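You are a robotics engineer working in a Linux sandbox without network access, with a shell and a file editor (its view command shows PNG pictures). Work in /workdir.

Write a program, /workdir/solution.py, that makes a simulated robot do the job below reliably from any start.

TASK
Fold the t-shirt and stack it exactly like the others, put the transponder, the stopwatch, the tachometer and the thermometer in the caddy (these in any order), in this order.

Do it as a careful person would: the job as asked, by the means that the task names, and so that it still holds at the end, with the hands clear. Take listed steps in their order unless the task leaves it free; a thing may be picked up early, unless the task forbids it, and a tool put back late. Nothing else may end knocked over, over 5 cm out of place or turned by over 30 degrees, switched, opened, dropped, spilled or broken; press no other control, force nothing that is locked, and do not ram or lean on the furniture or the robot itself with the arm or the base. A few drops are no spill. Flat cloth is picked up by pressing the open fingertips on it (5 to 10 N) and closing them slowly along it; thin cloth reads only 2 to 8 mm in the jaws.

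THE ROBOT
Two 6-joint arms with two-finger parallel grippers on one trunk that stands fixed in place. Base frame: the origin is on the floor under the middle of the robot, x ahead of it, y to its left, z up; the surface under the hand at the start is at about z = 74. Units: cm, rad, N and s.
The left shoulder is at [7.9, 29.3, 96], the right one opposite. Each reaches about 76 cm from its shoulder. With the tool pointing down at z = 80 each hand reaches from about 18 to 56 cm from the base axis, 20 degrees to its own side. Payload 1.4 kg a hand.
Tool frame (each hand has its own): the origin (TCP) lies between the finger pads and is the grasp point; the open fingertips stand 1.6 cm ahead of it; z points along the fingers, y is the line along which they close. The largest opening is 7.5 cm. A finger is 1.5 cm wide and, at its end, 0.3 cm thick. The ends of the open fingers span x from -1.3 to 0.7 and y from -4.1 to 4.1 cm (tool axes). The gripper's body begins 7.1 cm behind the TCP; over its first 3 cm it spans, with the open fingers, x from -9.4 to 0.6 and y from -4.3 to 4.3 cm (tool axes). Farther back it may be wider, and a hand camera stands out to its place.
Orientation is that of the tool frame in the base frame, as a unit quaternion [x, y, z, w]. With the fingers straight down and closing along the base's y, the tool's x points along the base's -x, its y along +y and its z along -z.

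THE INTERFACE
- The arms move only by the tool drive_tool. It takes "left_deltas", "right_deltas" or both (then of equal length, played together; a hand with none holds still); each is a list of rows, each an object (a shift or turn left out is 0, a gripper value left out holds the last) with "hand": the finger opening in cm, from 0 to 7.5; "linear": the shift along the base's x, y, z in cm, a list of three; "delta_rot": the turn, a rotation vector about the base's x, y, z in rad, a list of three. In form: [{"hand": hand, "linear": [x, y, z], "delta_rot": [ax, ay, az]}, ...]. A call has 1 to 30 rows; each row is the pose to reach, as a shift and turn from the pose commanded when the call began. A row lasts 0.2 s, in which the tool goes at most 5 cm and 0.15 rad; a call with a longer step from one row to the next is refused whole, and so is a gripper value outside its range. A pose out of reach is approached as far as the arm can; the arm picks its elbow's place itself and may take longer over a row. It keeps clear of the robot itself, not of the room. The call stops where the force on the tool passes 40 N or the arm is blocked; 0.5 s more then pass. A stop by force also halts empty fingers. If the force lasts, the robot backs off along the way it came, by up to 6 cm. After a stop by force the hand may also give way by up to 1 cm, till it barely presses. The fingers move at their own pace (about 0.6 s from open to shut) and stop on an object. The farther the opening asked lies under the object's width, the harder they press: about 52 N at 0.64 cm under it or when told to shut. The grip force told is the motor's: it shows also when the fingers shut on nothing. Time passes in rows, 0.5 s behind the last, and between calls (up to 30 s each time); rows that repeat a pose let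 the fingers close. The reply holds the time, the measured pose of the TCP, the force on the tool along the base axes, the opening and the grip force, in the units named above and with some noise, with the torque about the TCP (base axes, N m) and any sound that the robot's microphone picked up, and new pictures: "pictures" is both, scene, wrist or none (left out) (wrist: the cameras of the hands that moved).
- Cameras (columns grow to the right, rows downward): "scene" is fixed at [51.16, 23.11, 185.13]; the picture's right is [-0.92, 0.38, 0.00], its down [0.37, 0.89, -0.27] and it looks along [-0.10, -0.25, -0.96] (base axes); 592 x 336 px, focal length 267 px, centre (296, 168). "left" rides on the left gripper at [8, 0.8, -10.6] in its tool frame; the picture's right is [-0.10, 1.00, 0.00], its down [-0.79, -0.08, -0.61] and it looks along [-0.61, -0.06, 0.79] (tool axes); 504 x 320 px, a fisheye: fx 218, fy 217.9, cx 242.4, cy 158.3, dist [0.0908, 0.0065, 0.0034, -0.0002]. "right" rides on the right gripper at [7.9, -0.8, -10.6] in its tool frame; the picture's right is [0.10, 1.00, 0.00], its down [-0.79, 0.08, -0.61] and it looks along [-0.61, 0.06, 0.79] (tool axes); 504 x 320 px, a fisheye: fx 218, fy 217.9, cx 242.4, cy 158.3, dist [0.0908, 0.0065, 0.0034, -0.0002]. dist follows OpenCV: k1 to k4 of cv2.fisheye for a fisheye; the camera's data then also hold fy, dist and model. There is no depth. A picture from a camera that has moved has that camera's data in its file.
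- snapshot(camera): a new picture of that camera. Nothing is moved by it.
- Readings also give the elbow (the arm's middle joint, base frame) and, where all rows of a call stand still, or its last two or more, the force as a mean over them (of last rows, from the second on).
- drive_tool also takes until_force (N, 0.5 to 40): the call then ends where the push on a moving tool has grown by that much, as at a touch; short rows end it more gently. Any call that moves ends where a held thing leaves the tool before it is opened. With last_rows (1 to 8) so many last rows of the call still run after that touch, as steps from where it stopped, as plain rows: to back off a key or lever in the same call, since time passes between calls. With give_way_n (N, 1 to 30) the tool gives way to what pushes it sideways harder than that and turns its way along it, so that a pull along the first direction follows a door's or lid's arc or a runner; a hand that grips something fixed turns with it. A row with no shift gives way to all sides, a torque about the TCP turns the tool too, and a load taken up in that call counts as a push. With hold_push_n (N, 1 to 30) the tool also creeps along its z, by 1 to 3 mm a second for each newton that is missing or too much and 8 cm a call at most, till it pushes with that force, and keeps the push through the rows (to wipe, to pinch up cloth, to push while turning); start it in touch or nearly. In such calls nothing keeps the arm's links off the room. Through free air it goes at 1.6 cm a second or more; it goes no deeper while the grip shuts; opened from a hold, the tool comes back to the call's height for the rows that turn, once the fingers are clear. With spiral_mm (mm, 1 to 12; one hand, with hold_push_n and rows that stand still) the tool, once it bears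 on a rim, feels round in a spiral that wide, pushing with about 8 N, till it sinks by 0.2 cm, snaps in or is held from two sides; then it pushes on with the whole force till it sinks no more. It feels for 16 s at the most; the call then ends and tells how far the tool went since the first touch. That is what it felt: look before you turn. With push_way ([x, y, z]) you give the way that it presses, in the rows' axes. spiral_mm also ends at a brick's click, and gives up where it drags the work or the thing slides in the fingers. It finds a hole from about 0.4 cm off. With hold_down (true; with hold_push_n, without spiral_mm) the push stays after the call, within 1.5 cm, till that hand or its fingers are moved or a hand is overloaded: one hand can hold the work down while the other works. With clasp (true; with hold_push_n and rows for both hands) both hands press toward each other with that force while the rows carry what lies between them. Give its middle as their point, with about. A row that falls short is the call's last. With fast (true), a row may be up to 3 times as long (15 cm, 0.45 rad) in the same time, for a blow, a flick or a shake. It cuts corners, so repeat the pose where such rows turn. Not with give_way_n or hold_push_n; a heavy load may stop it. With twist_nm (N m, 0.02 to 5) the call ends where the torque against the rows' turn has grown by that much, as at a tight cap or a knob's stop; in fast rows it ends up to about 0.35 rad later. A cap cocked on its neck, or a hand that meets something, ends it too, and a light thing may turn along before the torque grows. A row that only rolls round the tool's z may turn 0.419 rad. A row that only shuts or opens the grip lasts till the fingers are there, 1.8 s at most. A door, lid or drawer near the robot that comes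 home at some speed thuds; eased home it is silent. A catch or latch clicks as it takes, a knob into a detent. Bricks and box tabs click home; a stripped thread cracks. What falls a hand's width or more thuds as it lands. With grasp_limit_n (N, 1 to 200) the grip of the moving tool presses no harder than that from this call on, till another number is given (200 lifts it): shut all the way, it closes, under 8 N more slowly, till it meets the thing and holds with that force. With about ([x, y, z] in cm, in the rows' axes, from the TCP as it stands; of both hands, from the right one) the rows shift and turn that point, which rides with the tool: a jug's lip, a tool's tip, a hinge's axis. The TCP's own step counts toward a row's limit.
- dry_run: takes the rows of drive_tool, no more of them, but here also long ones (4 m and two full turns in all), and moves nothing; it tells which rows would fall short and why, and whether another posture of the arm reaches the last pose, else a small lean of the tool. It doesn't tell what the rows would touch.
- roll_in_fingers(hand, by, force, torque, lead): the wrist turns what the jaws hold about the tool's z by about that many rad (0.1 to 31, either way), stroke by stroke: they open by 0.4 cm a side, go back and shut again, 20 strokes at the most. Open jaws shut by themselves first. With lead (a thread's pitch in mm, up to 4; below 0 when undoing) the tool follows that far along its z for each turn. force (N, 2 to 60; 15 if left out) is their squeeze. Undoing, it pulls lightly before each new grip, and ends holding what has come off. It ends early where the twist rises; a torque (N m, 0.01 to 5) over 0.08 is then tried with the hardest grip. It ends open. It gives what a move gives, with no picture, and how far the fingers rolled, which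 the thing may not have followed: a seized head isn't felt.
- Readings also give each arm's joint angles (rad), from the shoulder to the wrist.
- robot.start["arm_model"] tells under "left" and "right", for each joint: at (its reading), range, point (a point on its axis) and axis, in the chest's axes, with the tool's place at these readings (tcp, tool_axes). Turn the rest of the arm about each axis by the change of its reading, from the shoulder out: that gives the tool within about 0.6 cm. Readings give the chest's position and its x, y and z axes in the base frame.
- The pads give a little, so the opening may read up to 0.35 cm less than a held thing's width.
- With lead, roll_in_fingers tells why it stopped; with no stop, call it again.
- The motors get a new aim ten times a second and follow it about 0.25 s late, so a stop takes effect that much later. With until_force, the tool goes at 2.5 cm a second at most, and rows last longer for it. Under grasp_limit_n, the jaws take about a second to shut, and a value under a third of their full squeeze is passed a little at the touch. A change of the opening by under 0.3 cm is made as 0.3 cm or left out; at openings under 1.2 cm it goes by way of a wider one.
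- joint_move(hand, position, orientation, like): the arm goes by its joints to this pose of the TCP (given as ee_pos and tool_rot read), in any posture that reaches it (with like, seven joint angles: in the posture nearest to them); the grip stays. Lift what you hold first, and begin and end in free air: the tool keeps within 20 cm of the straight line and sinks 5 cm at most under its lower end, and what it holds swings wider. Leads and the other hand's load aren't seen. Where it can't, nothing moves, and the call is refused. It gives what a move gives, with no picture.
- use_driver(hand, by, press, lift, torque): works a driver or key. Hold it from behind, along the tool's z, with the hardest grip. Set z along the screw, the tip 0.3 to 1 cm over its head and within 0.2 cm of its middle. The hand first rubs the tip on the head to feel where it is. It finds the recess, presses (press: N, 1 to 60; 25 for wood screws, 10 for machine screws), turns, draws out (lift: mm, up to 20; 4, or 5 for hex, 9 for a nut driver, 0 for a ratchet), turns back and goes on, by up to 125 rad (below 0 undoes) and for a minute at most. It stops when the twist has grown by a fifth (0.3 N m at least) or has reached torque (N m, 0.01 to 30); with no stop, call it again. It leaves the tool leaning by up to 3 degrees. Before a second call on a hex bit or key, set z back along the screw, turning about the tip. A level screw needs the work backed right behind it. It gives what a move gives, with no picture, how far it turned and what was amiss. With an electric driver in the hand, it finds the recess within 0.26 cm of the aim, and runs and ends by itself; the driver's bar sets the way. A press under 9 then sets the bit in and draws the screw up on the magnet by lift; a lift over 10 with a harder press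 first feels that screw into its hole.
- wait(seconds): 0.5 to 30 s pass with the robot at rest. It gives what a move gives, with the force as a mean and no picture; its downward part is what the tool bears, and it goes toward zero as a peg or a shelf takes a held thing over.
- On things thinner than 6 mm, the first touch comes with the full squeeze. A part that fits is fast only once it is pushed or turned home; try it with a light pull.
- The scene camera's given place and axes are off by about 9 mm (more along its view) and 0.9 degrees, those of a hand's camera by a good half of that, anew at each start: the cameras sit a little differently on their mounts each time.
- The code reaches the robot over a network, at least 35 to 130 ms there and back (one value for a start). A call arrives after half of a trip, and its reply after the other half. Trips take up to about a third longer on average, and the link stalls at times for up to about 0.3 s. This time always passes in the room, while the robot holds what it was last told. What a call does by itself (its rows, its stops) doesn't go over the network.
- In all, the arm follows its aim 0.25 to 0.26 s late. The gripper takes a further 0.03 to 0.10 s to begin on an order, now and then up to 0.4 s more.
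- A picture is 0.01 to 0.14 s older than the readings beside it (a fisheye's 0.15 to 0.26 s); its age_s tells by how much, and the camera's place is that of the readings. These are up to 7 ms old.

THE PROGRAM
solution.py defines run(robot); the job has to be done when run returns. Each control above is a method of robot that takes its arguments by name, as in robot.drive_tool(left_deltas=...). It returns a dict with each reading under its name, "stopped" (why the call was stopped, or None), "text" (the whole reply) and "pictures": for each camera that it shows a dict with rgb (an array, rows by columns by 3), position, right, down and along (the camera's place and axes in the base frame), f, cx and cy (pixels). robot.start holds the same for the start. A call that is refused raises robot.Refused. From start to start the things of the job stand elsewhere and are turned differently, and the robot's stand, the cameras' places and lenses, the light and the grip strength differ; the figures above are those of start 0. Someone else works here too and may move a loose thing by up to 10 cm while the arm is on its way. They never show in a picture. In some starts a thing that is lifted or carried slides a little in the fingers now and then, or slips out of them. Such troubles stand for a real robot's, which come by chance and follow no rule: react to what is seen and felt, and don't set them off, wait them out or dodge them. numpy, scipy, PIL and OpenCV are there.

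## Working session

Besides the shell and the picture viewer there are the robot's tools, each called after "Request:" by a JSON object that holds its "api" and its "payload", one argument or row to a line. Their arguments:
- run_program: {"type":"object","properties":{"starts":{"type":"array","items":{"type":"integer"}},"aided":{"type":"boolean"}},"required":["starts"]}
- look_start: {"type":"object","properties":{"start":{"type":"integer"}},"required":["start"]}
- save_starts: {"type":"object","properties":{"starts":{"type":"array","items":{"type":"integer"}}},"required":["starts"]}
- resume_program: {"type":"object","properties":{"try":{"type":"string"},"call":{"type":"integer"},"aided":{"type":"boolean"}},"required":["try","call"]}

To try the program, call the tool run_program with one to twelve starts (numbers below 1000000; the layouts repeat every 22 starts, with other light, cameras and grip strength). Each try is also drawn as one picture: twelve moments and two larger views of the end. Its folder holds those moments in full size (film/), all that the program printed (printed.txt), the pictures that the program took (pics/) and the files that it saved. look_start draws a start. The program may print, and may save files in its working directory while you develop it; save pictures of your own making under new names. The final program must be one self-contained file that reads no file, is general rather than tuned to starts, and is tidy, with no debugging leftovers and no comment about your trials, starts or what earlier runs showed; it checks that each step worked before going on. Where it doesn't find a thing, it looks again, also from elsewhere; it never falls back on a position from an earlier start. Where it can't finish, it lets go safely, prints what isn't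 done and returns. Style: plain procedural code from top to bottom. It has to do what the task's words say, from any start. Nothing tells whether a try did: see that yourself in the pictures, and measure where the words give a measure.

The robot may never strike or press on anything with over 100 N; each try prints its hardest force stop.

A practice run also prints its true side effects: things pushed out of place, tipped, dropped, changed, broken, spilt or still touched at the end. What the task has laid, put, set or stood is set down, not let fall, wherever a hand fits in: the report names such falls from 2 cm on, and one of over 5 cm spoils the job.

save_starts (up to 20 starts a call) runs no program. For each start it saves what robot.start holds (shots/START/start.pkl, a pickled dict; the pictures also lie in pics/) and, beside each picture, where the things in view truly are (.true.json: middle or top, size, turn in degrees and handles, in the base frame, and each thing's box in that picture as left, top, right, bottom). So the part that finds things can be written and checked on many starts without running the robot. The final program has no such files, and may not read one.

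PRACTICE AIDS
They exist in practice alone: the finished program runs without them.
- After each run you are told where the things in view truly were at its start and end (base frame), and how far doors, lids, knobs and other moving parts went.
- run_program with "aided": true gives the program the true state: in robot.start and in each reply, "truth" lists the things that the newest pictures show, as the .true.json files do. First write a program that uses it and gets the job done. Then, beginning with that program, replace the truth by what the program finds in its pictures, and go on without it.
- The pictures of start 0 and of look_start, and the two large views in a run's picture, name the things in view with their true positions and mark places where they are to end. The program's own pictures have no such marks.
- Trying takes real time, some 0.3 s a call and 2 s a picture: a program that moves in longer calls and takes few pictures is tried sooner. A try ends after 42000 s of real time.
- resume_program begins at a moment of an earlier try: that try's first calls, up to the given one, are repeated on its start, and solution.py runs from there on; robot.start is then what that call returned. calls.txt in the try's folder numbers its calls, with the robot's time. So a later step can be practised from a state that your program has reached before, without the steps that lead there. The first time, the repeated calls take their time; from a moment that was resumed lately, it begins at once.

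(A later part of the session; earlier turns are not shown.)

```bash
cd /workdir && cat src/a_arm.py src/b_move.py
```

```text
import itertools
import re

import numpy as np
import cv2
from scipy import ndimage, optimize, spatial
from scipy.spatial.transform import Rotation

TABLE = 74.0
SIDES = ("left", "right")
SIGN = {"left": 1.0, "right": -1.0}
OTHER = {"left": "right", "right": "left"}
UP = np.array([0.0, 0.0, 1.0])

# ---------------------------------------------------------------- arm geometry

ARM_BASE = {"left": np.array([6.0, 30.0, 96.0]), "right": np.array([6.0, -30.0, 96.0])}
UPPER_ARM, FOREARM, FOREARM_BEND, WRIST_LINK = 26.4, 25.23, 0.2402, 7.4
TOOL_OFFSET = np.array([4.39, 0.0, 16.64])
JOINT_LOW = np.array([-2.5, -1.53, 0.42, -1.535, -1.53, -2.059])
JOINT_HIGH = np.array([2.5, 2.05, 3.05, 1.535, 1.53, 2.059])
ROLL_LIMIT = 1.96


def unit(v):
    v = np.asarray(v, float)
    return v / max(np.linalg.norm(v), 1e-9)


def turn(vector):
    return cv2.Rodrigues(np.asarray(vector, float))[0]


def arm_chain(side, q):
    """Shoulder, elbow, wrist, wrist centre and TCP, and the tool's axes, for six joint angles."""
    out = np.array([np.cos(q[0]), np.sin(q[0]), 0.0])
    across = np.array([-out[1], out[0], 0.0])
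    shoulder = ARM_BASE[side] + 2.0 * out
    elbow = shoulder + UPPER_ARM * (np.sin(q[1]) * out + np.cos(q[1]) * UP)
    bend = q[1] + q[2] - FOREARM_BEND
    wrist = elbow + FOREARM * (np.sin(bend) * out + np.cos(bend) * UP)
    pitch = q[1] + q[2] + q[3]
    link = np.sin(pitch) * out + np.cos(pitch) * UP
    centre = wrist + WRIST_LINK * link
    z = np.cos(q[4]) * link + np.sin(q[4]) * across
    x, y = np.cos(pitch) * out - np.sin(pitch) * UP, np.cos(q[4]) * across - np.sin(q[4]) * link
    axes = np.array([x, y, z]).T @ turn(q[5] * UP)
    return np.array([shoulder, elbow, wrist, centre, centre + axes @ TOOL_OFFSET]), axes


def joints_for(side, position, axes):
    """Joint angles for a tool pose and their margin to the limits (below 0: out of reach)."""
    centre = position - axes @ TOOL_OFFSET - ARM_BASE[side]
    yaw = np.arctan2(centre[1], centre[0])
    out = np.array([np.cos(yaw), np.sin(yaw), 0.0])
    across = np.array([-out[1], out[0], 0.0])
    z = axes[:, 2]
    pitch = np.arctan2(z @ out, z[2]) % (2 * np.pi)
    r = centre @ out - 2.0 - WRIST_LINK * np.sin(pitch)
    h = centre[2] - WRIST_LINK * np.cos(pitch)
    cosine = (r * r + h * h - UPPER_ARM ** 2 - FOREARM ** 2) / (2 * UPPER_ARM * FOREARM)
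    bend = np.arccos(np.clip(cosine, -1, 0.99))
    lean = np.arctan2(r, h) - np.arctan2(FOREARM * np.sin(bend), UPPER_ARM + FOREARM * np.cos(bend))
    x = np.cos(pitch) * out - np.sin(pitch) * UP
    roll = np.arctan2(-axes[:, 1] @ x, axes[:, 0] @ x)
    q = np.array([yaw, lean, bend + FOREARM_BEND - 7 * max(cosine - 0.99, 0), pitch - lean - bend - FOREARM_BEND,
                  np.arcsin(np.clip(z @ across, -1, 1)), roll])
    return q, min((q - JOINT_LOW).min(), (JOINT_HIGH - q).min())


def tool_axes(yaw=0.0, tilt=0.0, heading=None):
    """Fingers down, turned by yaw about the vertical, then leaned by tilt toward heading."""
    heading = yaw if heading is None else heading
    lean = turn(tilt * np.array([np.sin(heading), -np.cos(heading), 0.0]))
    return lean @ turn(yaw * UP) @ np.diag([-1.0, 1.0, -1.0])


def bearing(side, point):
    return np.arctan2(point[1] - ARM_BASE[side][1], point[0] - ARM_BASE[side][0])


def wrapped(angle):
    return (angle + np.pi) % (2 * np.pi) - np.pi


def level(angle):
    return np.array([np.cos(angle), np.sin(angle), 0.0])


def angle_of(vector):
    return np.arctan2(vector[1], vector[0])


def leaned(side, position, axes, lean):
    """The tool's axes leaned away from the shoulder and rolled into the wrist's range, and their margin."""
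    axes = turn(lean * level(bearing(side, position) - np.pi / 2)) @ axes
    q, margin = joints_for(side, position, axes)
    for _ in range(3):
        if abs(q[5]) > ROLL_LIMIT + 0.02:
            axes = axes @ turn((np.sign(q[5]) * ROLL_LIMIT - q[5]) * UP)
            q, margin = joints_for(side, position, axes)
    return axes, margin


def within_reach(side, position, axes, margin=0.04, most=2.2):
    """The pose, with the fingers leaned only as far as the arm's reach demands."""
    position = np.asarray(position, float)
    for lean in sorted(0.12 * np.arange(-6, most / 0.12), key=abs):
        if leaned(side, position, axes, lean)[1] >= margin:
            for step in np.sign(lean) * np.array([0.06, 0.03, 0.015]) if lean else ():
                if leaned(side, position, axes, lean - step)[1] >= margin:
                    lean -= step
            return position, leaned(side, position, axes, lean)[0]
    return position, axes


def pose_at(side, position, yaw=None, tilt=0.0):
    heading = bearing(side, position)
    return within_reach(side, position, tool_axes(heading if yaw is None else yaw, tilt, heading))


# Balls that cover an arm: link (upper arm, forearm, wrist, hand), place across and along the link, and radius.
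BALLS = np.array([(0, 0, 26.6 * t, 5.5) for t in np.linspace(0, 1, 7)]
                 + [(1, 3.3 - 2 * t, 6.8 + 18.6 * t, 4.2) for t in np.linspace(0, 1, 5)]
                 + [(2, 0, 6.3, 4.2), (2, 6.3, 6.6, 3.5), (3, -0.6, -0.2, 1.6), (3, -2, -5.5, 3.9), (3, -5, -8, 4.6),
                    (3, -4, -13, 3.2), (3, 2.7, -12.9, 1.1), (3, 7.9, -12, 1.9)])
LINKS, RADII = BALLS[:, 0].astype(int), BALLS[:, 3]


def arm_balls(side, pose):
    """Centres of the balls that cover the arm and its hand in this pose."""
    q = joints_for(side, *pose)[0]
    chain = arm_chain(side, q)[0]
    along = np.diff(chain[:4], axis=0) / [[UPPER_ARM], [FOREARM], [WRIST_LINK]]
    across = along @ turn(np.pi / 2 * level(q[0] + np.pi / 2))
    return (np.vstack([chain[:3], pose[0]])[LINKS] + BALLS[:, 1:2] * np.vstack([across, pose[1][:, 0]])[LINKS]
            + BALLS[:, 2:3] * np.vstack([along, pose[1][:, 2]])[LINKS])


def arm_gaps(balls):
    """The distances between the balls of one arm and those of the other, less the doubt about forearms and wrists."""
    radii = RADII + np.array([0, 0.9, 0.4, 0])[LINKS]
    return (spatial.distance.cdist(balls["left"], balls["right"]) - radii[:, None] - radii).ravel()


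def box_gaps(boxes, points):
    """Distances of points from upright boxes (x, y, angle, half length, half width, top); below 0 inside."""
    boxes, points = np.array(list(boxes)), np.asarray(points)[:, :, None]
    local = (points[:, 0] - boxes[:, 0] + 1j * (points[:, 1] - boxes[:, 1])) * np.exp(-1j * boxes[:, 2])
    beyond = np.array([np.abs(local.real) - boxes[:, 3], np.abs(local.imag) - boxes[:, 4], points[:, 2] - boxes[:, 5]])
    return (np.linalg.norm(np.maximum(beyond, 0), axis=0) + np.minimum(beyond.max(0), 0)).min(1)


def room_gaps(boxes, balls):
    """The distances of an arm's balls from the boxes, of the hand from the table, and of its camera from the shoulder."""
    return np.hstack([(box_gaps(boxes, balls) - RADII)[6:], (balls[:, 2] - RADII - TABLE)[-4:],
                      np.linalg.norm(balls[-1] - balls[0]) - 7.5])



# ---------------------------------------------------------------- moving

FINGERTIP = np.array([0.2, 0.0, 1.6])
FULL_REACH, ARM_CLEARANCE, ROOM_CLEARANCE = 77.0, 3.6, 1.5
JOINT_STIFFNESS = np.repeat([8000.0, 1000.0], 3)
EASY_ELBOW = 0.85
TOUCH_LEVEL = TABLE + 0.3


def measured(rig, side):
    reply = rig["reply"]
    return np.array(reply[side + "_ee_pos"], float), Rotation.from_quat(reply[side + "_tool_rot"]).as_matrix()


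def tool_at(side, q):
    chain, axes = arm_chain(side, q)
    return chain[-1], axes


def true_tool(side, q, fix):
    """The tool's pose at these readings, with the calibrated errors of the joints and of the arm's place allowed for."""
    position, axes = tool_at(side, q + fix[:6])
    return position + fix[12:], axes


def true_tip(rig, side):
    return fingertip(true_tool(side, joints_for(side, *measured(rig, side))[0], rig["fixes"][side]))


def aimed(rig, side, pose, force=0.0):
    """What to command so that the soft arm truly takes this pose and bears down there with that force."""
    tip = fingertip(pose) - rig["fixes"][side][12:]
    q = joints_for(side, *tip_pose(tip, within_reach(side, *tip_pose(tip, pose[1]))[1]))[0]
    heights = np.array([fingertip(tool_at(side, q + step))[2] for step in 0.01 * np.eye(7, 6)])
    give = force * (heights[:6] - heights[6]) / 0.01 / JOINT_STIFFNESS
    return tool_at(side, np.clip(q - rig["fixes"][side][:6] - give, JOINT_LOW + 0.02, JOINT_HIGH - 0.02))


def opening(rig, side):
    return rig["reply"][side + "_finger_gap"]


def turn_between(a, b):
    return Rotation.from_matrix(b @ a.T).as_rotvec()


def leg(start, goals, step):
    """Poses that take the hands together along straight lines, at most step cm at a time."""
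    ends = {s: (joints_for(s, *start[s])[0], joints_for(s, *goals[s])[0]) for s in goals}
    track = [goals]
    for _ in range(4):
        worst = max(max(np.linalg.norm(b[s][0] - a[s][0]) / step, np.linalg.norm(turn_between(a[s][1], b[s][1])) / 0.145)
                    for a, b in zip([start] + track, track) for s in goals)
        if worst <= 1 or len(track) > 40:
            break
        count = min(int(np.ceil(len(track) * worst)), 2 * len(track) + 30)
        track = [{s: within_reach(s, (1 - t) * start[s][0] + t * goals[s][0], arm_chain(s, a + t * (b - a))[1], 0.02, 0.7)
                  for s, (a, b) in ends.items()} for t in np.arange(1, count) / count] + [goals]
    return track


def rows_to(rig, start, poses, caution, split=True):
    """The rows of one short step, with the hands leaned aside where they would meet the robot or a joint would end."""
    balls = {s: arm_balls(s, pose) for s, pose in {**rig["aim"], **poses}.items()}
    if arm_gaps(balls).min() < ARM_CLEARANCE + caution - 1 or any(
            joints_for(s, *poses[s])[1] < 0.01 + 0.03 * caution
            or np.linalg.norm(turn_between(start[s][1], poses[s][1])) > 0.5
            or room_gaps([rig["boxes"]["plate"]], balls[s]).min() < 0.5 + caution
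            or room_gaps([rig["boxes"]["bound"]], balls[s]).min() < -0.5 for s in poses):
        wishes = {s: (fingertip(poses[s]), poses[s][1]) for s in poses}
        poses = arranged(rig, wishes, start, even=3, caution=caution, leeway=0.3)[0]
    moves = {s: (poses[s][0] - start[s][0], turn_between(start[s][1], poses[s][1])) for s in poses}
    pace = np.clip(min((box_gaps([rig["boxes"]["bound"]], balls[s]) - RADII).min() for s in poses) / 5, 0.3, 1)
    count = int(max(max(np.linalg.norm(shift) / 4.95, np.linalg.norm(spin) / 0.148)
                    for shift, spin in moves.values()) / pace) + 1
    rows = [start]
    for t in np.arange(1, count + 1) / count:
        row = {s: (start[s][0] + t * shift, turn(t * spin) @ start[s][1]) for s, (shift, spin) in moves.items()}
        rows += rows_to(rig, rows[-1], row, caution, False) if split and count > 1 else [row]
    return rows[1:]


def safe_rows(rig, steps, caution):
    """The rows, as poses and finger openings, that lead from the commanded poses through these steps."""
    rows, last = [(rig["aim"], {})], None
    for poses, hands in steps:
        rows += [(row, hands) for row in ([rows[-1][0]] if poses is last else rows_to(rig, rows[-1][0], poses, caution))]
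        last = poses
    return rows[1:]


def as_deltas(rig, rows):
    return {s + "_deltas": [dict({"hand": float(hands[s])} if s in hands else {},
                                 linear=(poses[s][0] - rig["aim"][s][0]).tolist(),
                                 delta_rot=turn_between(rig["aim"][s][1], poses[s][1]).tolist())
                            for poses, hands in rows] for s in rows[0][0]}


def stage(poses=None, hands=None, step=4.8, hold=0):
    """One part of a motion: poses to go to, finger openings, cm a row, and rows of rest behind it."""
    return poses or {}, hands or {}, step, hold


def drive(rig, *stages, **options):
    """Plays the stages one after the other, going on where the arm merely lags. False if it met or lost something."""
    now = {s: rig["aim"][s] for s in SIDES if any(s in part[0] or s in part[1] for part in stages)}
    steps, caution = [], 0
    for poses, hands, step, hold in stages:
        for goals in leg(now, poses, step) if poses else []:
            now = {**now, **goals}
            steps.append((now, hands))
        steps += [(now, hands)] * (hold + (not poses))
    rows, hitches = safe_rows(rig, steps, caution), 0
    while rows:
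        deltas = as_deltas(rig, rows[:30])
        try:
            if caution < 3 and "fall short" in rig["robot"].dry_run(**deltas)["text"]:
                caution += 1.5
                rows = safe_rows(rig, rows, caution)
                continue
            rig["reply"] = reply = rig["robot"].drive_tool(**deltas, **options)
        except rig["robot"].Refused:
            note("REFUSED !!", traceback.format_exc()[-300:])
            return False
        if not reply["stopped"] and "out of reach" not in reply["text"]:
            rig["aim"].update(rows[:30][-1][0])
            rows = rows[30:]
            continue
        rig["aim"].update({s: measured(rig, s) for s in now})
        rig["aim unsure"], hitches = True, hitches + 1
        last = re.search(r"row (\d+)", reply["text"])
        if not last or hitches > 3 or re.search("on something|force on the tool|left the tool", reply["text"]):
            return False
        rows = safe_rows(rig, rows[int(last[1]) - bool(reply["stopped"]):], caution + 0.7 * hitches)
    return True


def shifted(rig, sides, shift):
    """The commanded poses of these hands, shifted."""
    return {s: within_reach(s, rig["aim"][s][0] + shift, rig["aim"][s][1]) for s in sides}



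def tip_pose(point, axes):
    """The pose that puts the fingertips on this point."""
    return np.asarray(point, float) - axes @ FINGERTIP, axes


def fingertip(pose):
    return pose[0] + pose[1] @ FINGERTIP


def failed_before(rig, pose):
    """How much the grips that have failed at this place count against it, and twice as much against this very pose."""
    return sum(0.7 + 0.7 * (np.linalg.norm(turn_between(axes, pose[1])) < 0.3)
               for position, axes in rig["failed grips"] if np.linalg.norm(position - pose[0]) < 2.5)


def yaw_of(axes):
    return angle_of(axes[:, 1]) - np.pi / 2


def arranged(rig, wishes, seeds=None, even=0.0, square=1.0, caution=0.0, leeway=np.inf):
    """Poses with the fingertips on the wished points, turned as near to the wished axes as reach and room allow.

    even keeps both fingertips at one height, square keeps the way they close, and leeway limits the turn away from the
    seeds. Also gives what the compromise costs."""
    planning = leeway > 1
    if planning:
        seeds = {s: within_reach(s, *tip_pose(wishes[s][0], (seeds or wishes)[s][1])) for s in wishes}
    balls, margin = {s: arm_balls(s, rig["aim"][s]) for s in SIDES}, 0.12 + 0.02 * caution

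    def poses_at(x):
        return {s: tip_pose(wishes[s][0], turn(spin) @ seeds[s][1]) for s, spin in zip(wishes, x.reshape(-1, 3))}

    def strain(x):
        parts = [0.15 * x]
        for s, pose in poses_at(x).items():
            balls[s], off = arm_balls(s, pose), pose[1] - wishes[s][1]
            q = joints_for(s, pose[0] - planning * rig["fixes"][s][12:], pose[1])[0]
            parts += [square * off[:, 1], off[:, 2], 15 * (q - np.clip(q, JOINT_LOW + margin, JOINT_HIGH - margin)),
                      [even * off[2, 1], 2 * planning * max(EASY_ELBOW - q[2], 0)],
                      1.5 * np.maximum(ROOM_CLEARANCE + caution - room_gaps(rig["boxes"].values(), balls[s]), 0)]
        return np.concatenate(parts + [1.5 * np.maximum(ARM_CLEARANCE + caution - arm_gaps(balls), 0)])

    best = optimize.least_squares(strain, np.full(3 * len(wishes), 0.05), bounds=(-leeway, leeway), ftol=0.003,
                                  max_nfev=25)
    return poses_at(best.x), best.cost


def way_through(rig, path, steps):
    """Stages that take the fingertips through wished points and axes, at so many cm a row."""
    poses, stages = rig["aim"], []
    for wishes, step in zip(path, np.broadcast_to(steps, len(path))):
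        beyond = {s: max(np.linalg.norm(wishes[s][0] - ARM_BASE[s]) - FULL_REACH, 0) for s in wishes}
        poses = arranged(rig, {s: (point - beyond[s] * unit(point - ARM_BASE[s]), axes)
                               for s, (point, axes) in wishes.items()}, poses)[0]
        stages.append(stage({s: aimed(rig, s, pose) for s, pose in poses.items()}, step=step))
    return stages


def glide(rig, path, steps=4.0):
    return drive(rig, *way_through(rig, path, steps))


def free_way(rig, goals, hands=None, hold=0):
    """Stages that take empty hands to these poses: together if they keep clear so, else one after the other."""
    def clearance(order):
        now, gaps = dict(rig["aim"]), [ARM_CLEARANCE - 0.7]
        for part in order:
            for row in leg(now, part, 4.8):
                now = {**now, **row}
                gaps.append(arm_gaps({s: arm_balls(s, now[s]) for s in SIDES}).min())
        return min(gaps)

    order = [goals]
    if len(goals) > 1 and clearance(order) < ARM_CLEARANCE - 0.7:
        order = max([order] + [[{s: goals[s]}, {OTHER[s]: goals[OTHER[s]]}] for s in SIDES], key=clearance)
    return [stage(part, hands) for part in order[:-1]] + [stage(order[-1], hands, hold=hold)]



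def part_hands(rig):
    """Moves the hands straight up and apart, one after the other."""
    balls = {s: arm_balls(s, measured(rig, s)) for s in SIDES}
    left, right = divmod(arm_gaps(balls).argmin(), len(BALLS))
    for s in SIDES:
        way = SIGN[s] * unit(balls["left"][left] - balls["right"][right]) + UP
        rig["reply"] = rig["robot"].drive_tool(**{s + "_deltas": [{"linear": (k * way).tolist()} for k in (1, 2, 3, 4)]})
        rig["aim"][s], rig["aim unsure"] = measured(rig, s), True


def withdraw(rig, goals, hands=None):
    """Takes the empty hands up and to poses in free air; after a stop, their readings there tell what is commanded."""
    for _ in range(3):
        low = [s for s in goals if measured(rig, s)[0][2] < TABLE + 9]
        if low:
            drive(rig, stage(shifted(rig, low, 9 * UP), step=2.5))
        if drive(rig, *free_way(rig, goals, hands)):
            if rig.pop("aim unsure", False):
                rig["aim"] = {s: measured(rig, s) for s in SIDES}
            return
        part_hands(rig)
```

```bash
cd /workdir && cat src/e_shape.py src/f_room.py
```

```text
# ---------------------------------------------------------------- the shirt's shape

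CELL = 0.25
COMPLEX = np.array([1, 1j])
NECK_SEEN = 0.16
PLAN = np.stack(np.meshgrid(np.arange(12, 88, CELL), np.arange(-62, 62, CELL)), -1)
# The flat shirt: across from its middle line, and up from its hem.
HEM_CORNER, ARMPIT, CUFF_BOTTOM, CUFF_TOP = np.array([[15.9, 0], [17.5, 28], [21.3, 27.7], [26.4, 36]])
SHOULDER, NECK_SIDE, NECK, PRINT_MIDDLE = np.array([[15.5, 42.7], [5.6, 47], [0, 45.7], [0, 29]])
HALF_SHIRT = np.array([HEM_CORNER, ARMPIT, CUFF_BOTTOM, CUFF_TOP, SHOULDER, NECK_SIDE, [2.4, 45.9]])
SHIRT = np.vstack([[0, 0], HALF_SHIRT, NECK, HALF_SHIRT[::-1] * [-1, 1]])
HALF_DOUBLED = np.array([HEM_CORNER, ARMPIT, [22, 29.5], [23, 38], [18, 38], [14, 35]])
DOUBLED = [np.minimum(SHIRT, [np.inf, 33]), np.vstack([HALF_DOUBLED, HALF_DOUBLED[::-1] * [-1, 1]])]


def plan_view(picture, z):
    """The picture's colours on the cells of the plan, taken to lie at the height z."""
    return sample(balanced(picture), project(picture, np.dstack([PLAN, np.full(PLAN.shape[:2], z)])))


def cells(points):
    return np.clip(np.round((np.asarray(points)[..., :2] - PLAN[0, 0]) / CELL).astype(np.int32),
                   0, np.array(PLAN.shape[1::-1], np.int32) - 1)


def value_at(image, points):
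    index = cells(points)
    return image[index[..., 1], index[..., 0]]


def covered(polygon):
    return cv2.fillPoly(np.zeros(PLAN.shape[:2], np.uint8), [cells(polygon)], 1) > 0


def area_of(mask):
    return mask.sum() * CELL ** 2


def rim(polygon, spacing=0.5):
    """Evenly spaced points round a counterclockwise polygon, and their outward normals."""
    closed = np.vstack([polygon, polygon[:1]])
    run = np.append(0, np.cumsum(np.linalg.norm(np.diff(closed, axis=0), axis=1)))
    points = np.column_stack([np.interp(np.arange(0, run[-1], spacing), run, closed[:, i]) for i in (0, 1)])
    along = ndimage.gaussian_filter1d(points, 0.6 / spacing, axis=0, order=1, mode="wrap")
    return points, along[:, ::-1] * [1, -1] / np.maximum(np.linalg.norm(along, axis=1, keepdims=True), 1e-9)


SHIRT_RIM = rim(SHIRT)


def outline_of(mask):
    """The outer edge of a mask of the plan, counterclockwise."""
    contour = max(cv2.findContours(mask.astype(np.uint8), cv2.RETR_EXTERNAL, cv2.CHAIN_APPROX_NONE)[0], key=len)
    return ndimage.gaussian_filter1d(PLAN[0, 0] + CELL * contour[::-1, 0], 1.0, axis=0, mode="wrap")


def placed(frame, points):
    """Points given in a frame (x, y, angle), in the base frame."""
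    return np.asarray(points, float) @ turn(frame[2] * UP)[:2, :2].T + frame[:2]


def seen_from(frame, points):
    return (np.asarray(points, float)[..., :2] - frame[:2]) @ turn(frame[2] * UP)[:2, :2]


def refined(model, edge, frame, widths):
    """The frame moved till the model's rim lies on the edge, and how well each point of the rim agrees."""
    frame, tree = np.array(frame, float), spatial.cKDTree(np.hstack([edge[0], 2 * edge[1]]))
    for width in widths:
        points, normals = placed(frame, model[0]), placed(frame * [0, 0, 1], model[1])
        distance, nearest = tree.query(np.hstack([points, 2 * normals]))
        weight, arm = np.exp(-0.5 * (distance / width) ** 2), points - frame[:2]
        slope = np.column_stack([normals, arm[:, 0] * normals[:, 1] - arm[:, 1] * normals[:, 0]])
        frame += np.linalg.solve((slope.T * weight) @ slope + np.diag([0.1, 0.1, 10]),
                                 (slope.T * weight) @ ((edge[0][nearest] - points) * normals).sum(1))
    return frame, weight


def fit_stretch(mask, centre, radius, frame=None):
    """Finds the shirt's rim round centre on the cloth's edge, about where the frame has it.

    Gives the frame of the shirt as that stretch shows it, and how badly it fits."""
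    (points, normals), part = rim(outline_of(mask)), np.linalg.norm(SHIRT_RIM[0] - centre, axis=1) < radius
    index = (np.arange(len(points))[:, None] + np.flatnonzero(part)) % len(points)
    turns = (normals @ COMPLEX)[index] / (SHIRT_RIM[1][part] @ COMPLEX)
    angles, middles, middle = np.angle(turns.mean(1)), points[index].mean(1), SHIRT_RIM[0][part].mean(0)
    misfits = wrapped(np.angle(turns) - angles[:, None]).std(1)
    if frame is not None:
        misfits += (0.015 * np.maximum(np.linalg.norm(middles - placed(frame, middle), axis=1) - 4, 0)
                    + 0.3 * np.maximum(np.abs(wrapped(angles - frame[2])) - 0.3, 0))
    best = misfits.argmin()
    return np.append(middles[best] - placed([0, 0, angles[best]], middle), angles[best]), misfits[best]


def likely_frames(model, edge, angles):
    """The frames, at these angles, that put most of the model's rim on parts of the edge that run the same way."""
    guesses = []
    for angle in angles:
        points, normals = (placed([0, 0, angle], part[::3]) for part in model)
        i, j = np.nonzero(normals @ edge[1].T > 0.94)
        origins = np.clip(np.round((edge[0][j] - points[i]) / 1.5).astype(int) + 90, 0, 199)
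        votes = cv2.blur(np.bincount(origins @ [200, 1], minlength=40000).reshape(200, 200).astype(np.float32), (3, 3))
        for _ in range(2):
            x, y = np.unravel_index(votes.argmax(), votes.shape)
            guesses.append((votes[x, y], 1.5 * (x - 90), 1.5 * (y - 90), angle))
            votes[max(x - 4, 0):x + 5, max(y - 4, 0):y + 5] = 0
    return [guess[1:] for guess in sorted(guesses)[-30:]]


def match_shirt(mask):
    """The frame in which the shirt, flat or with its shoulders doubled over, best explains the cloth's edge; and how well."""
    edge, (neck, misfit), fits = rim(outline_of(mask)), fit_stretch(mask, NECK, 12), []
    angles = neck[2] + np.arange(-0.4, 0.45, 0.1) if misfit < NECK_SEEN else np.arange(0, 2 * np.pi, 0.1)
    for shape in [SHIRT] if misfit < NECK_SEEN else [SHIRT] + DOUBLED:
        model = rim(shape)
        for guess in likely_frames(model, edge, angles):
            frame, weight = refined(model, edge, guess, (3, 2, 1.5, 1.2, 1.2))
            inside = covered(placed(frame, shape))
            fits.append((frame, weight @ (1 + 0.6 * (model[0][:, 1] > ARMPIT[1] - 4)) / len(edge[0])
                         - area_of(mask & ~inside) / 600 - area_of(inside & ~mask) / 4000))
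    return max(fits, key=lambda fit: fit[1])




# ---------------------------------------------------------------- surveying the table

PILE_HALF, PILE_TOP, PILE_SKEW = np.array([11.4, 10.3]), TABLE + 4.1, 0.035
CADDY_HALF, CADDY_TOP = np.array([8.0, 8.0]), TABLE + 3.5
BASKET_TOP = TABLE + 8.5
ROBOT_PLATE = (4.0, 0.0, 0.0, 13.5, 43.0, 89.0)
CORNERS = np.array([[1, -1], [1, 1], [-1, 1], [-1, -1]])


class GivenUp(Exception):
    """A part of the job cannot be done."""


def at_height(point, z):
    return np.array([point[0], point[1], z], float)


def footprint(picture, name, top):
    """The cells on which something of this colour and height stands."""
    views = [plan_view(picture, z) for z in (TABLE + 0.6, top - 0.4)]
    if name == "dark":
        masks = [(rgb.max(2) < 72) & (rgb.max(2) > 0) & (np.ptp(rgb, axis=2) < 30) for rgb in views]
    else:
        masks = [colour_mask(rgb, name) for rgb in views]
    return np.logical_and(*(ndimage.binary_fill_holes(morph(mask, cv2.MORPH_CLOSE, 2)) for mask in masks))


def fit_rectangle(mask, half, centre):
    """The frame of a rectangle near centre whose sides lie on the mask's edge, and the share of them that do."""
    model, edge = rim(CORNERS * half), rim(outline_of(mask))
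    frame, weight = max((refined(model, edge, [*centre[:2], angle], (4, 3, 2, 1.5, 1, 1)) for angle in (0, 0.5, -0.5)),
                        key=lambda fit: fit[1].sum() - abs(fit[0][2]))
    return frame, weight.mean()


def find_pile(picture, near):
    for patch in patches(morph(footprint(picture, "cloth", PILE_TOP), cv2.MORPH_OPEN, 6), 250 / CELL ** 2):
        if value_at(patch, near):
            frame, share = fit_rectangle(patch, PILE_HALF, near)
            if share > 0.45:
                return (*frame[:2], frame[2] + PILE_SKEW, *PILE_HALF, PILE_TOP)
    return None


def find_caddy(picture):
    dark = footprint(picture, "dark", CADDY_TOP) & (PLAN[..., 0] > 18)
    fits = [fit_rectangle(morph(patch, cv2.MORPH_DILATE, 8) & dark, CADDY_HALF, PLAN[patch].mean(0))
            for patch in patches(morph(dark, cv2.MORPH_OPEN, 18), 120 / CELL ** 2)]
    frame, share = max(fits, key=lambda fit: fit[1], default=(None, 0))
    return (*frame, *CADDY_HALF, CADDY_TOP) if share > 0.55 else None


def box_round(points, top):
    centre, size, degrees = cv2.minAreaRect(np.asarray(points, np.float32))
    return (*centre, np.radians(degrees), size[0] / 2, size[1] / 2, top)


def overview(rig):
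    """Draws both hands in before the chest, where they hide neither the pile nor the caddy."""
    withdraw(rig, {s: pose_at(s, [21, 14 * SIGN[s], 103], -0.5 * SIGN[s]) for s in SIDES}, {s: 0 for s in SIDES})


def find_marks(pictures, fixes):
    """Outlines of the instruments and the pile's print, each from the first picture that shows it whole."""
    marks = {}
    for picture, name in itertools.product(pictures, MARK_HEIGHT):
        if name not in marks:
            outline = find_mark(corrected(picture, fixes[picture.get("side", "scene")]), name)
            if outline is not None:
                marks[name] = outline
    return marks


def survey(rig):
    """Calibrates the cameras against each other and finds the pile, the caddy and all that is in the way."""
    overview(rig)
    pictures = [raw_picture(rig, "scene"), rig["robot"].start["pictures"]["scene"]]
    places = {name: mark_place(name, outline) for name, outline in find_marks(pictures, rig["fixes"]).items()}
    instruments = [place for name, place in places.items() if name != "print"]
    targets = {"left": np.mean(instruments, 0) if instruments else ARM_BASE["left"] + [45, 0, 0],
               "right": places.get("print", ARM_BASE["right"] + [20, 0, 0])}
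    views = {"left": ((-16, -4, 26, 0), (-1, -4, 13, 0), (-6, -8, 14, 0.6), (-18, -2, 24, 0.25)),
             "right": ((1, 0, 29, 0), (1, 3, 16, 0), (4, 5, 20, -1.2), (13, 22, 25, 1.1))}
    for i in range(4):
        drive(rig, *free_way(rig, {s: pose_at(s, at_height(targets[s], TABLE) + views[s][i][:3], views[s][i][3])
                                   for s in SIDES}))
        pictures += [raw_picture(rig, s) for s in SIDES]
    places = {name: mark_place(name, outline) for name, outline in find_marks(pictures, rig["fixes"]).items()}
    if "print" not in places:
        raise GivenUp("the pile of folded shirts was not found")
    rig["fixes"] = calibrate(pictures, places)
    for name, outline in find_marks(pictures, rig["fixes"]).items():
        if name != "print":
            rig["boxes"][name] = box_round(outline, TABLE + 2)
    for picture in (corrected(p, rig["fixes"][p.get("side", "scene")]) for p in pictures):
        if "pile" not in rig["boxes"] and (box := find_pile(picture, places["print"] + [5.3, 0, 0])):
            rig["boxes"]["pile"] = box
        if "caddy" not in rig["boxes"] and (box := find_caddy(picture)):
            rig["boxes"]["caddy"] = box
        if "basket" not in rig["boxes"]:
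            for patch in patches(morph(footprint(picture, "basket", BASKET_TOP), cv2.MORPH_OPEN, 6), 2500)[:1]:
                rig["boxes"]["basket"] = box_round(PLAN[morph(patch, cv2.MORPH_DILATE, 7)], BASKET_TOP + 2)
    if not {"pile", "caddy"} <= set(rig["boxes"]):
        raise GivenUp("the pile or the caddy was not found")
    outermost = max(placed(np.array(box), CORNERS * box[3:5])[:, 1].max()
                    for name, box in rig["boxes"].items() if name not in ("plate", "bound"))
    rig["boxes"]["bound"] = (50, max(outermost, rig["boxes"]["caddy"][1] + 17) + 20, 0, 60, 20, 200)
    rig["middle"] = (rig["boxes"]["pile"][1] + PILE_HALF[1] + rig["boxes"]["caddy"][1] - CADDY_HALF[1]) / 2
    note_survey(rig)


def parked(rig, side):
    beside = rig["boxes"]["caddy"][1] + 4 if side == "left" else rig["boxes"]["pile"][1] - 2
    return pose_at(side, [22, beside, 101], 0)


def shirt_mask(rig, picture, height=0.5):
    """The cells that the loose shirt covers, and those of them that show its white print."""
    rgb, pile = plan_view(picture, TABLE + height), np.array(rig["boxes"]["pile"])
    cloth = colour_mask(rgb, "cloth") & (PLAN[..., 1] > pile[1])
    for z in (TABLE, PILE_TOP):
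        corners = [at_height(corner, z) for corner in placed(pile, CORNERS * (PILE_HALF + 1))]
        cloth &= ~covered(on_level(picture, project(picture, corners), TABLE + height))
    found = patches(morph(cloth, cv2.MORPH_OPEN, 2), 60 / CELL ** 2)
    if not found:
        return None, None
    sealed = morph(found[0], cv2.MORPH_CLOSE, 4)
    holes = ndimage.binary_fill_holes(sealed) & ~sealed
    mask = ndimage.binary_fill_holes(found[0] | sealed & morph(holes, cv2.MORPH_DILATE, 12))
    return mask, mask & ~cloth & (rgb.min(2) > 100)


def look_at_shirt(rig, height=0.5):
    """Parks the hands and looks at the loose shirt from above, or else with the hands' cameras."""
    withdraw(rig, {s: parked(rig, s) for s in SIDES})
    for camera in ("scene",) + SIDES:
        mask, white = shirt_mask(rig, take_picture(rig, camera), height)
        if mask is not None:
            note("LOOK", brief())
            return mask, white
    raise GivenUp("the shirt was not found")
```

```bash
cd /workdir && cat ds2.py n5.py view6.py summ.py si.py lg.sh res.py; ls runs | tail -20
```

```text
# dataset of looks (masks + truth) from runs
from view6 import *
import glob
out=pickle.load(open('v/ds2.pkl','rb')) if os.path.exists('v/ds2.pkl') else []
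for run in sys.argv[1:]:
  if run=='old':
    for o in pickle.load(open('v/ds.pkl','rb')):
        T={x['name']:x for x in o['all'][::-1]}; p=o['pile']; c=T['caddy']['centre'] if 'caddy' in T else [28,p['centre'][1]+72]
        rig=dict(boxes=dict(pile=(*p['centre'][:2],np.radians(p['yaw']+90),*PILE_HALF,PILE_TOP)),middle=(p['centre'][1]+c[1]+2.3)/2)
        m,w=shirt_mask(rig,o['pic'])
        if m is not None and area_of(m)>500: out.append(dict(tag=o['tag'],rig=rig,pic=o['pic'],truth=o['truth'],mask=m,white=w,who='old'))
    continue
  for d in sorted(glob.glob(f'runs/{run}_start*'),key=lambda d:int(d.split('start')[1])):
    st=int(d.split('start')[1])
    try: rig,S=states(run,st)
    except Exception as e: print(d,repr(e)); continue
    if 'middle' not in rig: print(d,'no middle'); continue
    for n,s in S.items():
        if 'look_at_shirt' in s['who'] and s['truth']:
            m,w=shirt_mask(rig,s['pic'])
            if m is not None and area_of(m)>500: out.append(dict(tag=f'{run[1:]}.{st}#{n}',rig=rig,mask=m,white=w,**s))
pickle.dump(out,open('v/ds2.pkl','wb')); import collections; print(collections.Counter((o['tag'][:2],o['who']) for o in out))
# decisions of the policy on logged looks
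from view6 import *
D=[o for o in pickle.load(open('v/ds2.pkl','rb')) if 'fold_packet' not in o['who'] and re.match(sys.argv[1],o['tag'])]
ims=[]; places={}; import time; T=[]
for o in D:
    rig=dict(o['rig']); rig['failed grips']=[]; rig['boxes']={k:v for k,v in rig['boxes'].items() if k not in SLOTS}; rig['aim']={s:parked(rig,s) for s in SIDES}
    key=o['tag'].split('#')[0]; rig['place']=places[key]=places[key] if key in places else best_place(rig); t0=time.time()
    mask,white=o['mask'],o['white']; frame,score=match_shirt(mask); area=area_of(mask); up=area_of(white&(np.linalg.norm(PLAN-placed(frame,PRINT_MIDDLE),axis=2)<9))>8; lay=None
    if area>1280 or area>1080 and score>.5 or area>650 and fit_stretch(mask,NECK,12)[1]<NECK_SEEN: lay=choose_lay(rig,lays_by_shape(rig,mask,frame,up,[]))
    if not lay and area>650: lay=choose_lay(rig,lays_by_corners(rig,mask))
    im,to=canvas(rig,o['pic'],2.3); T.append(time.time()-t0)
    for s,(p,a) in lay['spots'].items() if lay else []:
        c=(0,255,0) if s=='left' else (255,0,0); cv2.circle(im,to(p),3,c,-1); cv2.line(im,to(p),to(p-4.8*level(a)),c)
    cv2.putText(im,o['tag'],(3,10),0,0.35,(0,0,0)); cv2.putText(im,f"{lay['name']}{'*'*int(lay['over'])} {lay['cost']:.1f}" if lay else 'open',(30,139),0,0.42,(0,0,200)); ims.append(im)
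sheet(ims,12); print(np.mean(T),max(T))
# view6.py run cols scale start:n,n ... calibrated plan views with the pinches that followed
from replay import *
import re,os
ns=program(); globals().update({k:v for k,v in ns.items() if not k.startswith('__')})
def states(run,st):
    f=f'v/st_{run}_{st}.pkl'
    if not os.path.exists(f):
        L=load(f'runs/{run}_start{st}'); last=[r for r in L if 'rig' in r]
        rig=dict(last[-1]['rig']) if last else surveyed(ns,L)[0]; rig.pop('robot',0); rig.pop('reply',0)
        pickle.dump((rig,{r['n']:dict(pic=corrected(r['pictures']['scene'],rig['fixes']['scene']),truth=shirt(r),who=r['who']) for r in L if 'scene' in r['pictures']}),open(f,'wb'))
    return pickle.load(open(f,'rb'))
def canvas(rig,pic,k,z=74.5,mid=None,x0=14,x1=76,w=31):
    mid=rig['middle'] if mid is None else mid
    X,Y=np.meshgrid(np.arange(x1,x0,-1/k),mid+np.arange(w,-w,-1/k),indexing='ij')
    im=np.clip(sample(balanced(pic),project(pic,np.dstack([X,Y,X*0+z])))[...,::-1]*1.3,0,255).astype(np.uint8).copy()
    return im,lambda p:(int((mid+w-p[1])*k),int((x1-p[0])*k))
def sheet(ims,c):
    ims=ims+[0*ims[0]]*(-len(ims)%c); cv2.imwrite('v/s.png',np.vstack([np.hstack(ims[i:i+c]) for i in range(0,len(ims),c)]))
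if __name__=='__main__':
  run=sys.argv[1]; ims=[]
  for a in sys.argv[4:]:
    st,b=a.split(':'); rig,S=states(run,int(st)); txt=open(f'runs/{run}_start{st}/log.txt').read()
    for n in (map(int,b.split(',')) if b else [n for n in S if 'look_at_shirt' in S[n]['who']][1:]):
        im,to=canvas(rig,S[n]['pic'],float(sys.argv[3])); t=S[n]['truth']
        if t:
            for c,p in zip('ABCDN',t['own_corners']+[t['neck']]): cv2.circle(im,to(p),2,(255,255,0),-1); cv2.putText(im,c,to(p),0,0.45,(255,255,0))
        m=re.search(r'^PINCH.*',txt[txt.index(f'#{n} '):],re.M)
        for p in re.findall(r'array\(\[ *([-\d.]+) *, *([-\d.]+) *\]\), ([-\d.]+)',m.group(0)) if m else []:
            p=np.array(p,float); cv2.circle(im,to(p),3,(0,255,0),-1); cv2.line(im,to(p),to(p-4.8*level(p[2])),(0,255,0))
        cv2.putText(im,f"{st}#{n}",(3,15),0,0.5,(0,0,0)); ims.append(im)
  sheet(ims,int(sys.argv[2]))
import sys,re
# compact flow of a run's log
run=sys.argv[1]
for s in sys.argv[2:]:
    out=[]
    for l in open(f'runs/{run}_start{s}/log.txt'):
        l=l.strip()
        if l.startswith('#'):
            n=l.split()[0]; who=l.split()[3]
            if '!!' in l and 'caddy' not in who: out.append(f"{n}!{'/'.join(who.split('/')[-2:])}:"+re.sub(r"; the commanded.*|\(the readings.*|out of reach, approached as far as the arm can|\(1 is at the shoulder\)|[\[\]']","",l.split('!!')[1])[:70])
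            last=n
            if 'caddy' not in who and 'overview' not in who: t=l.split()[1:3]
        elif l.startswith('LOOK'): out.append(f"|{last}")
        elif l.startswith('MATCH'): w=l.split(); out.append(f"a{float(w[3][:-1])%6.283:.1f} A{float(w[7]):.0f}{'U' if w[-1]=='True' else ''}")
        elif l.startswith('LENGTH'): out.append('L%.0f'%float(l.split()[1]))
        elif l.startswith('RELAY'): out.append(l.split()[1].upper()+'*'*l.endswith('True'))
        elif l.startswith('FLAT'): w=re.findall(r'[\d.]+',l); float(w[0])<60 and out.append('f'+','.join(f'{float(x):.0f}' for x in w))
        elif l.startswith(('STRIP','STACK')): out.append(l.split()[0])
        elif l.startswith(('JUTS','PRINT','REFUSED')): out.append(l[:40])
        elif l.startswith('END'): out.append(l[:9])
    print(s,':',' '.join(out),*t)
import sys,re
run=sys.argv[1]
for s in sys.argv[2:]:
    out=[]
    for l in open(f'runs/{run}_start{s}/log.txt'):
        l=re.sub(r' +',' ',l.strip()).replace('[ ','[')
        if l.startswith('#'):
            n=l.split()[0]; who=l.split()[3].split('/')[-2:]; last=l
            if '!!' in l: out.append(f"{n}!{who[-1]}:"+re.sub(r"; the commanded.*|\(the readings.*|out of reach, approached as far as the arm can|the force on the tool passed its|\(left hand\)|[\[\]']","",l.split('!!')[1])[:110])
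            elif who==['take_instrument','touch_down']: out.append(n+'z'+re.search(r'L\[\S+ \S+ ([\d.]+)',l).group(1))
        elif l.startswith('ITEMS GRIP'): out.append('\n   '+l[11:])
        elif l.startswith('SET'): out.append('SET')
        elif l.startswith('DRY'): out.append('DRY')
    print(s,':',' '.join(out),last.split()[1:3])
# lg.sh run start from to
awk -v a=$3 -v b=$4 '{if (substr($1,1,1)=="#") n=substr($1,2)+0; if (n>=a && n<=b) print}' runs/$1_start$2/log.txt | grep -v "settle $" | sed 's/real=[0-9]* //; s/fill_caddy\///; s/make_room\///; s/spread_shirt\///; s/; the commanded.*//; s/  */ /g; s/\[ /[/g' | cut -c1-${5:-190}
# res.py try n 'python settings': builds solution.py for a resume from the snapshot n of that try
import sys,os,base64,pickle
from rd import *
os.system('sh build.sh')
r=load('runs/'+sys.argv[1],False)[int(sys.argv[2])]
open('solution.py','a').write(f"\nRIG={base64.b64encode(pickle.dumps(r['rig'])).decode()!r}\n{sys.argv[3]}\n"); print('own call',r['call'],r['who'])
019_start28
019_start29
019_start30
019_start31
019_start32
020_start31
021_start31
022_start31
023_start33
023_start34
023_start35
023_start36
023_start37
023_start38
023_start39
023_start40
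023_start41
023_start42
023_start43
023_start44
```

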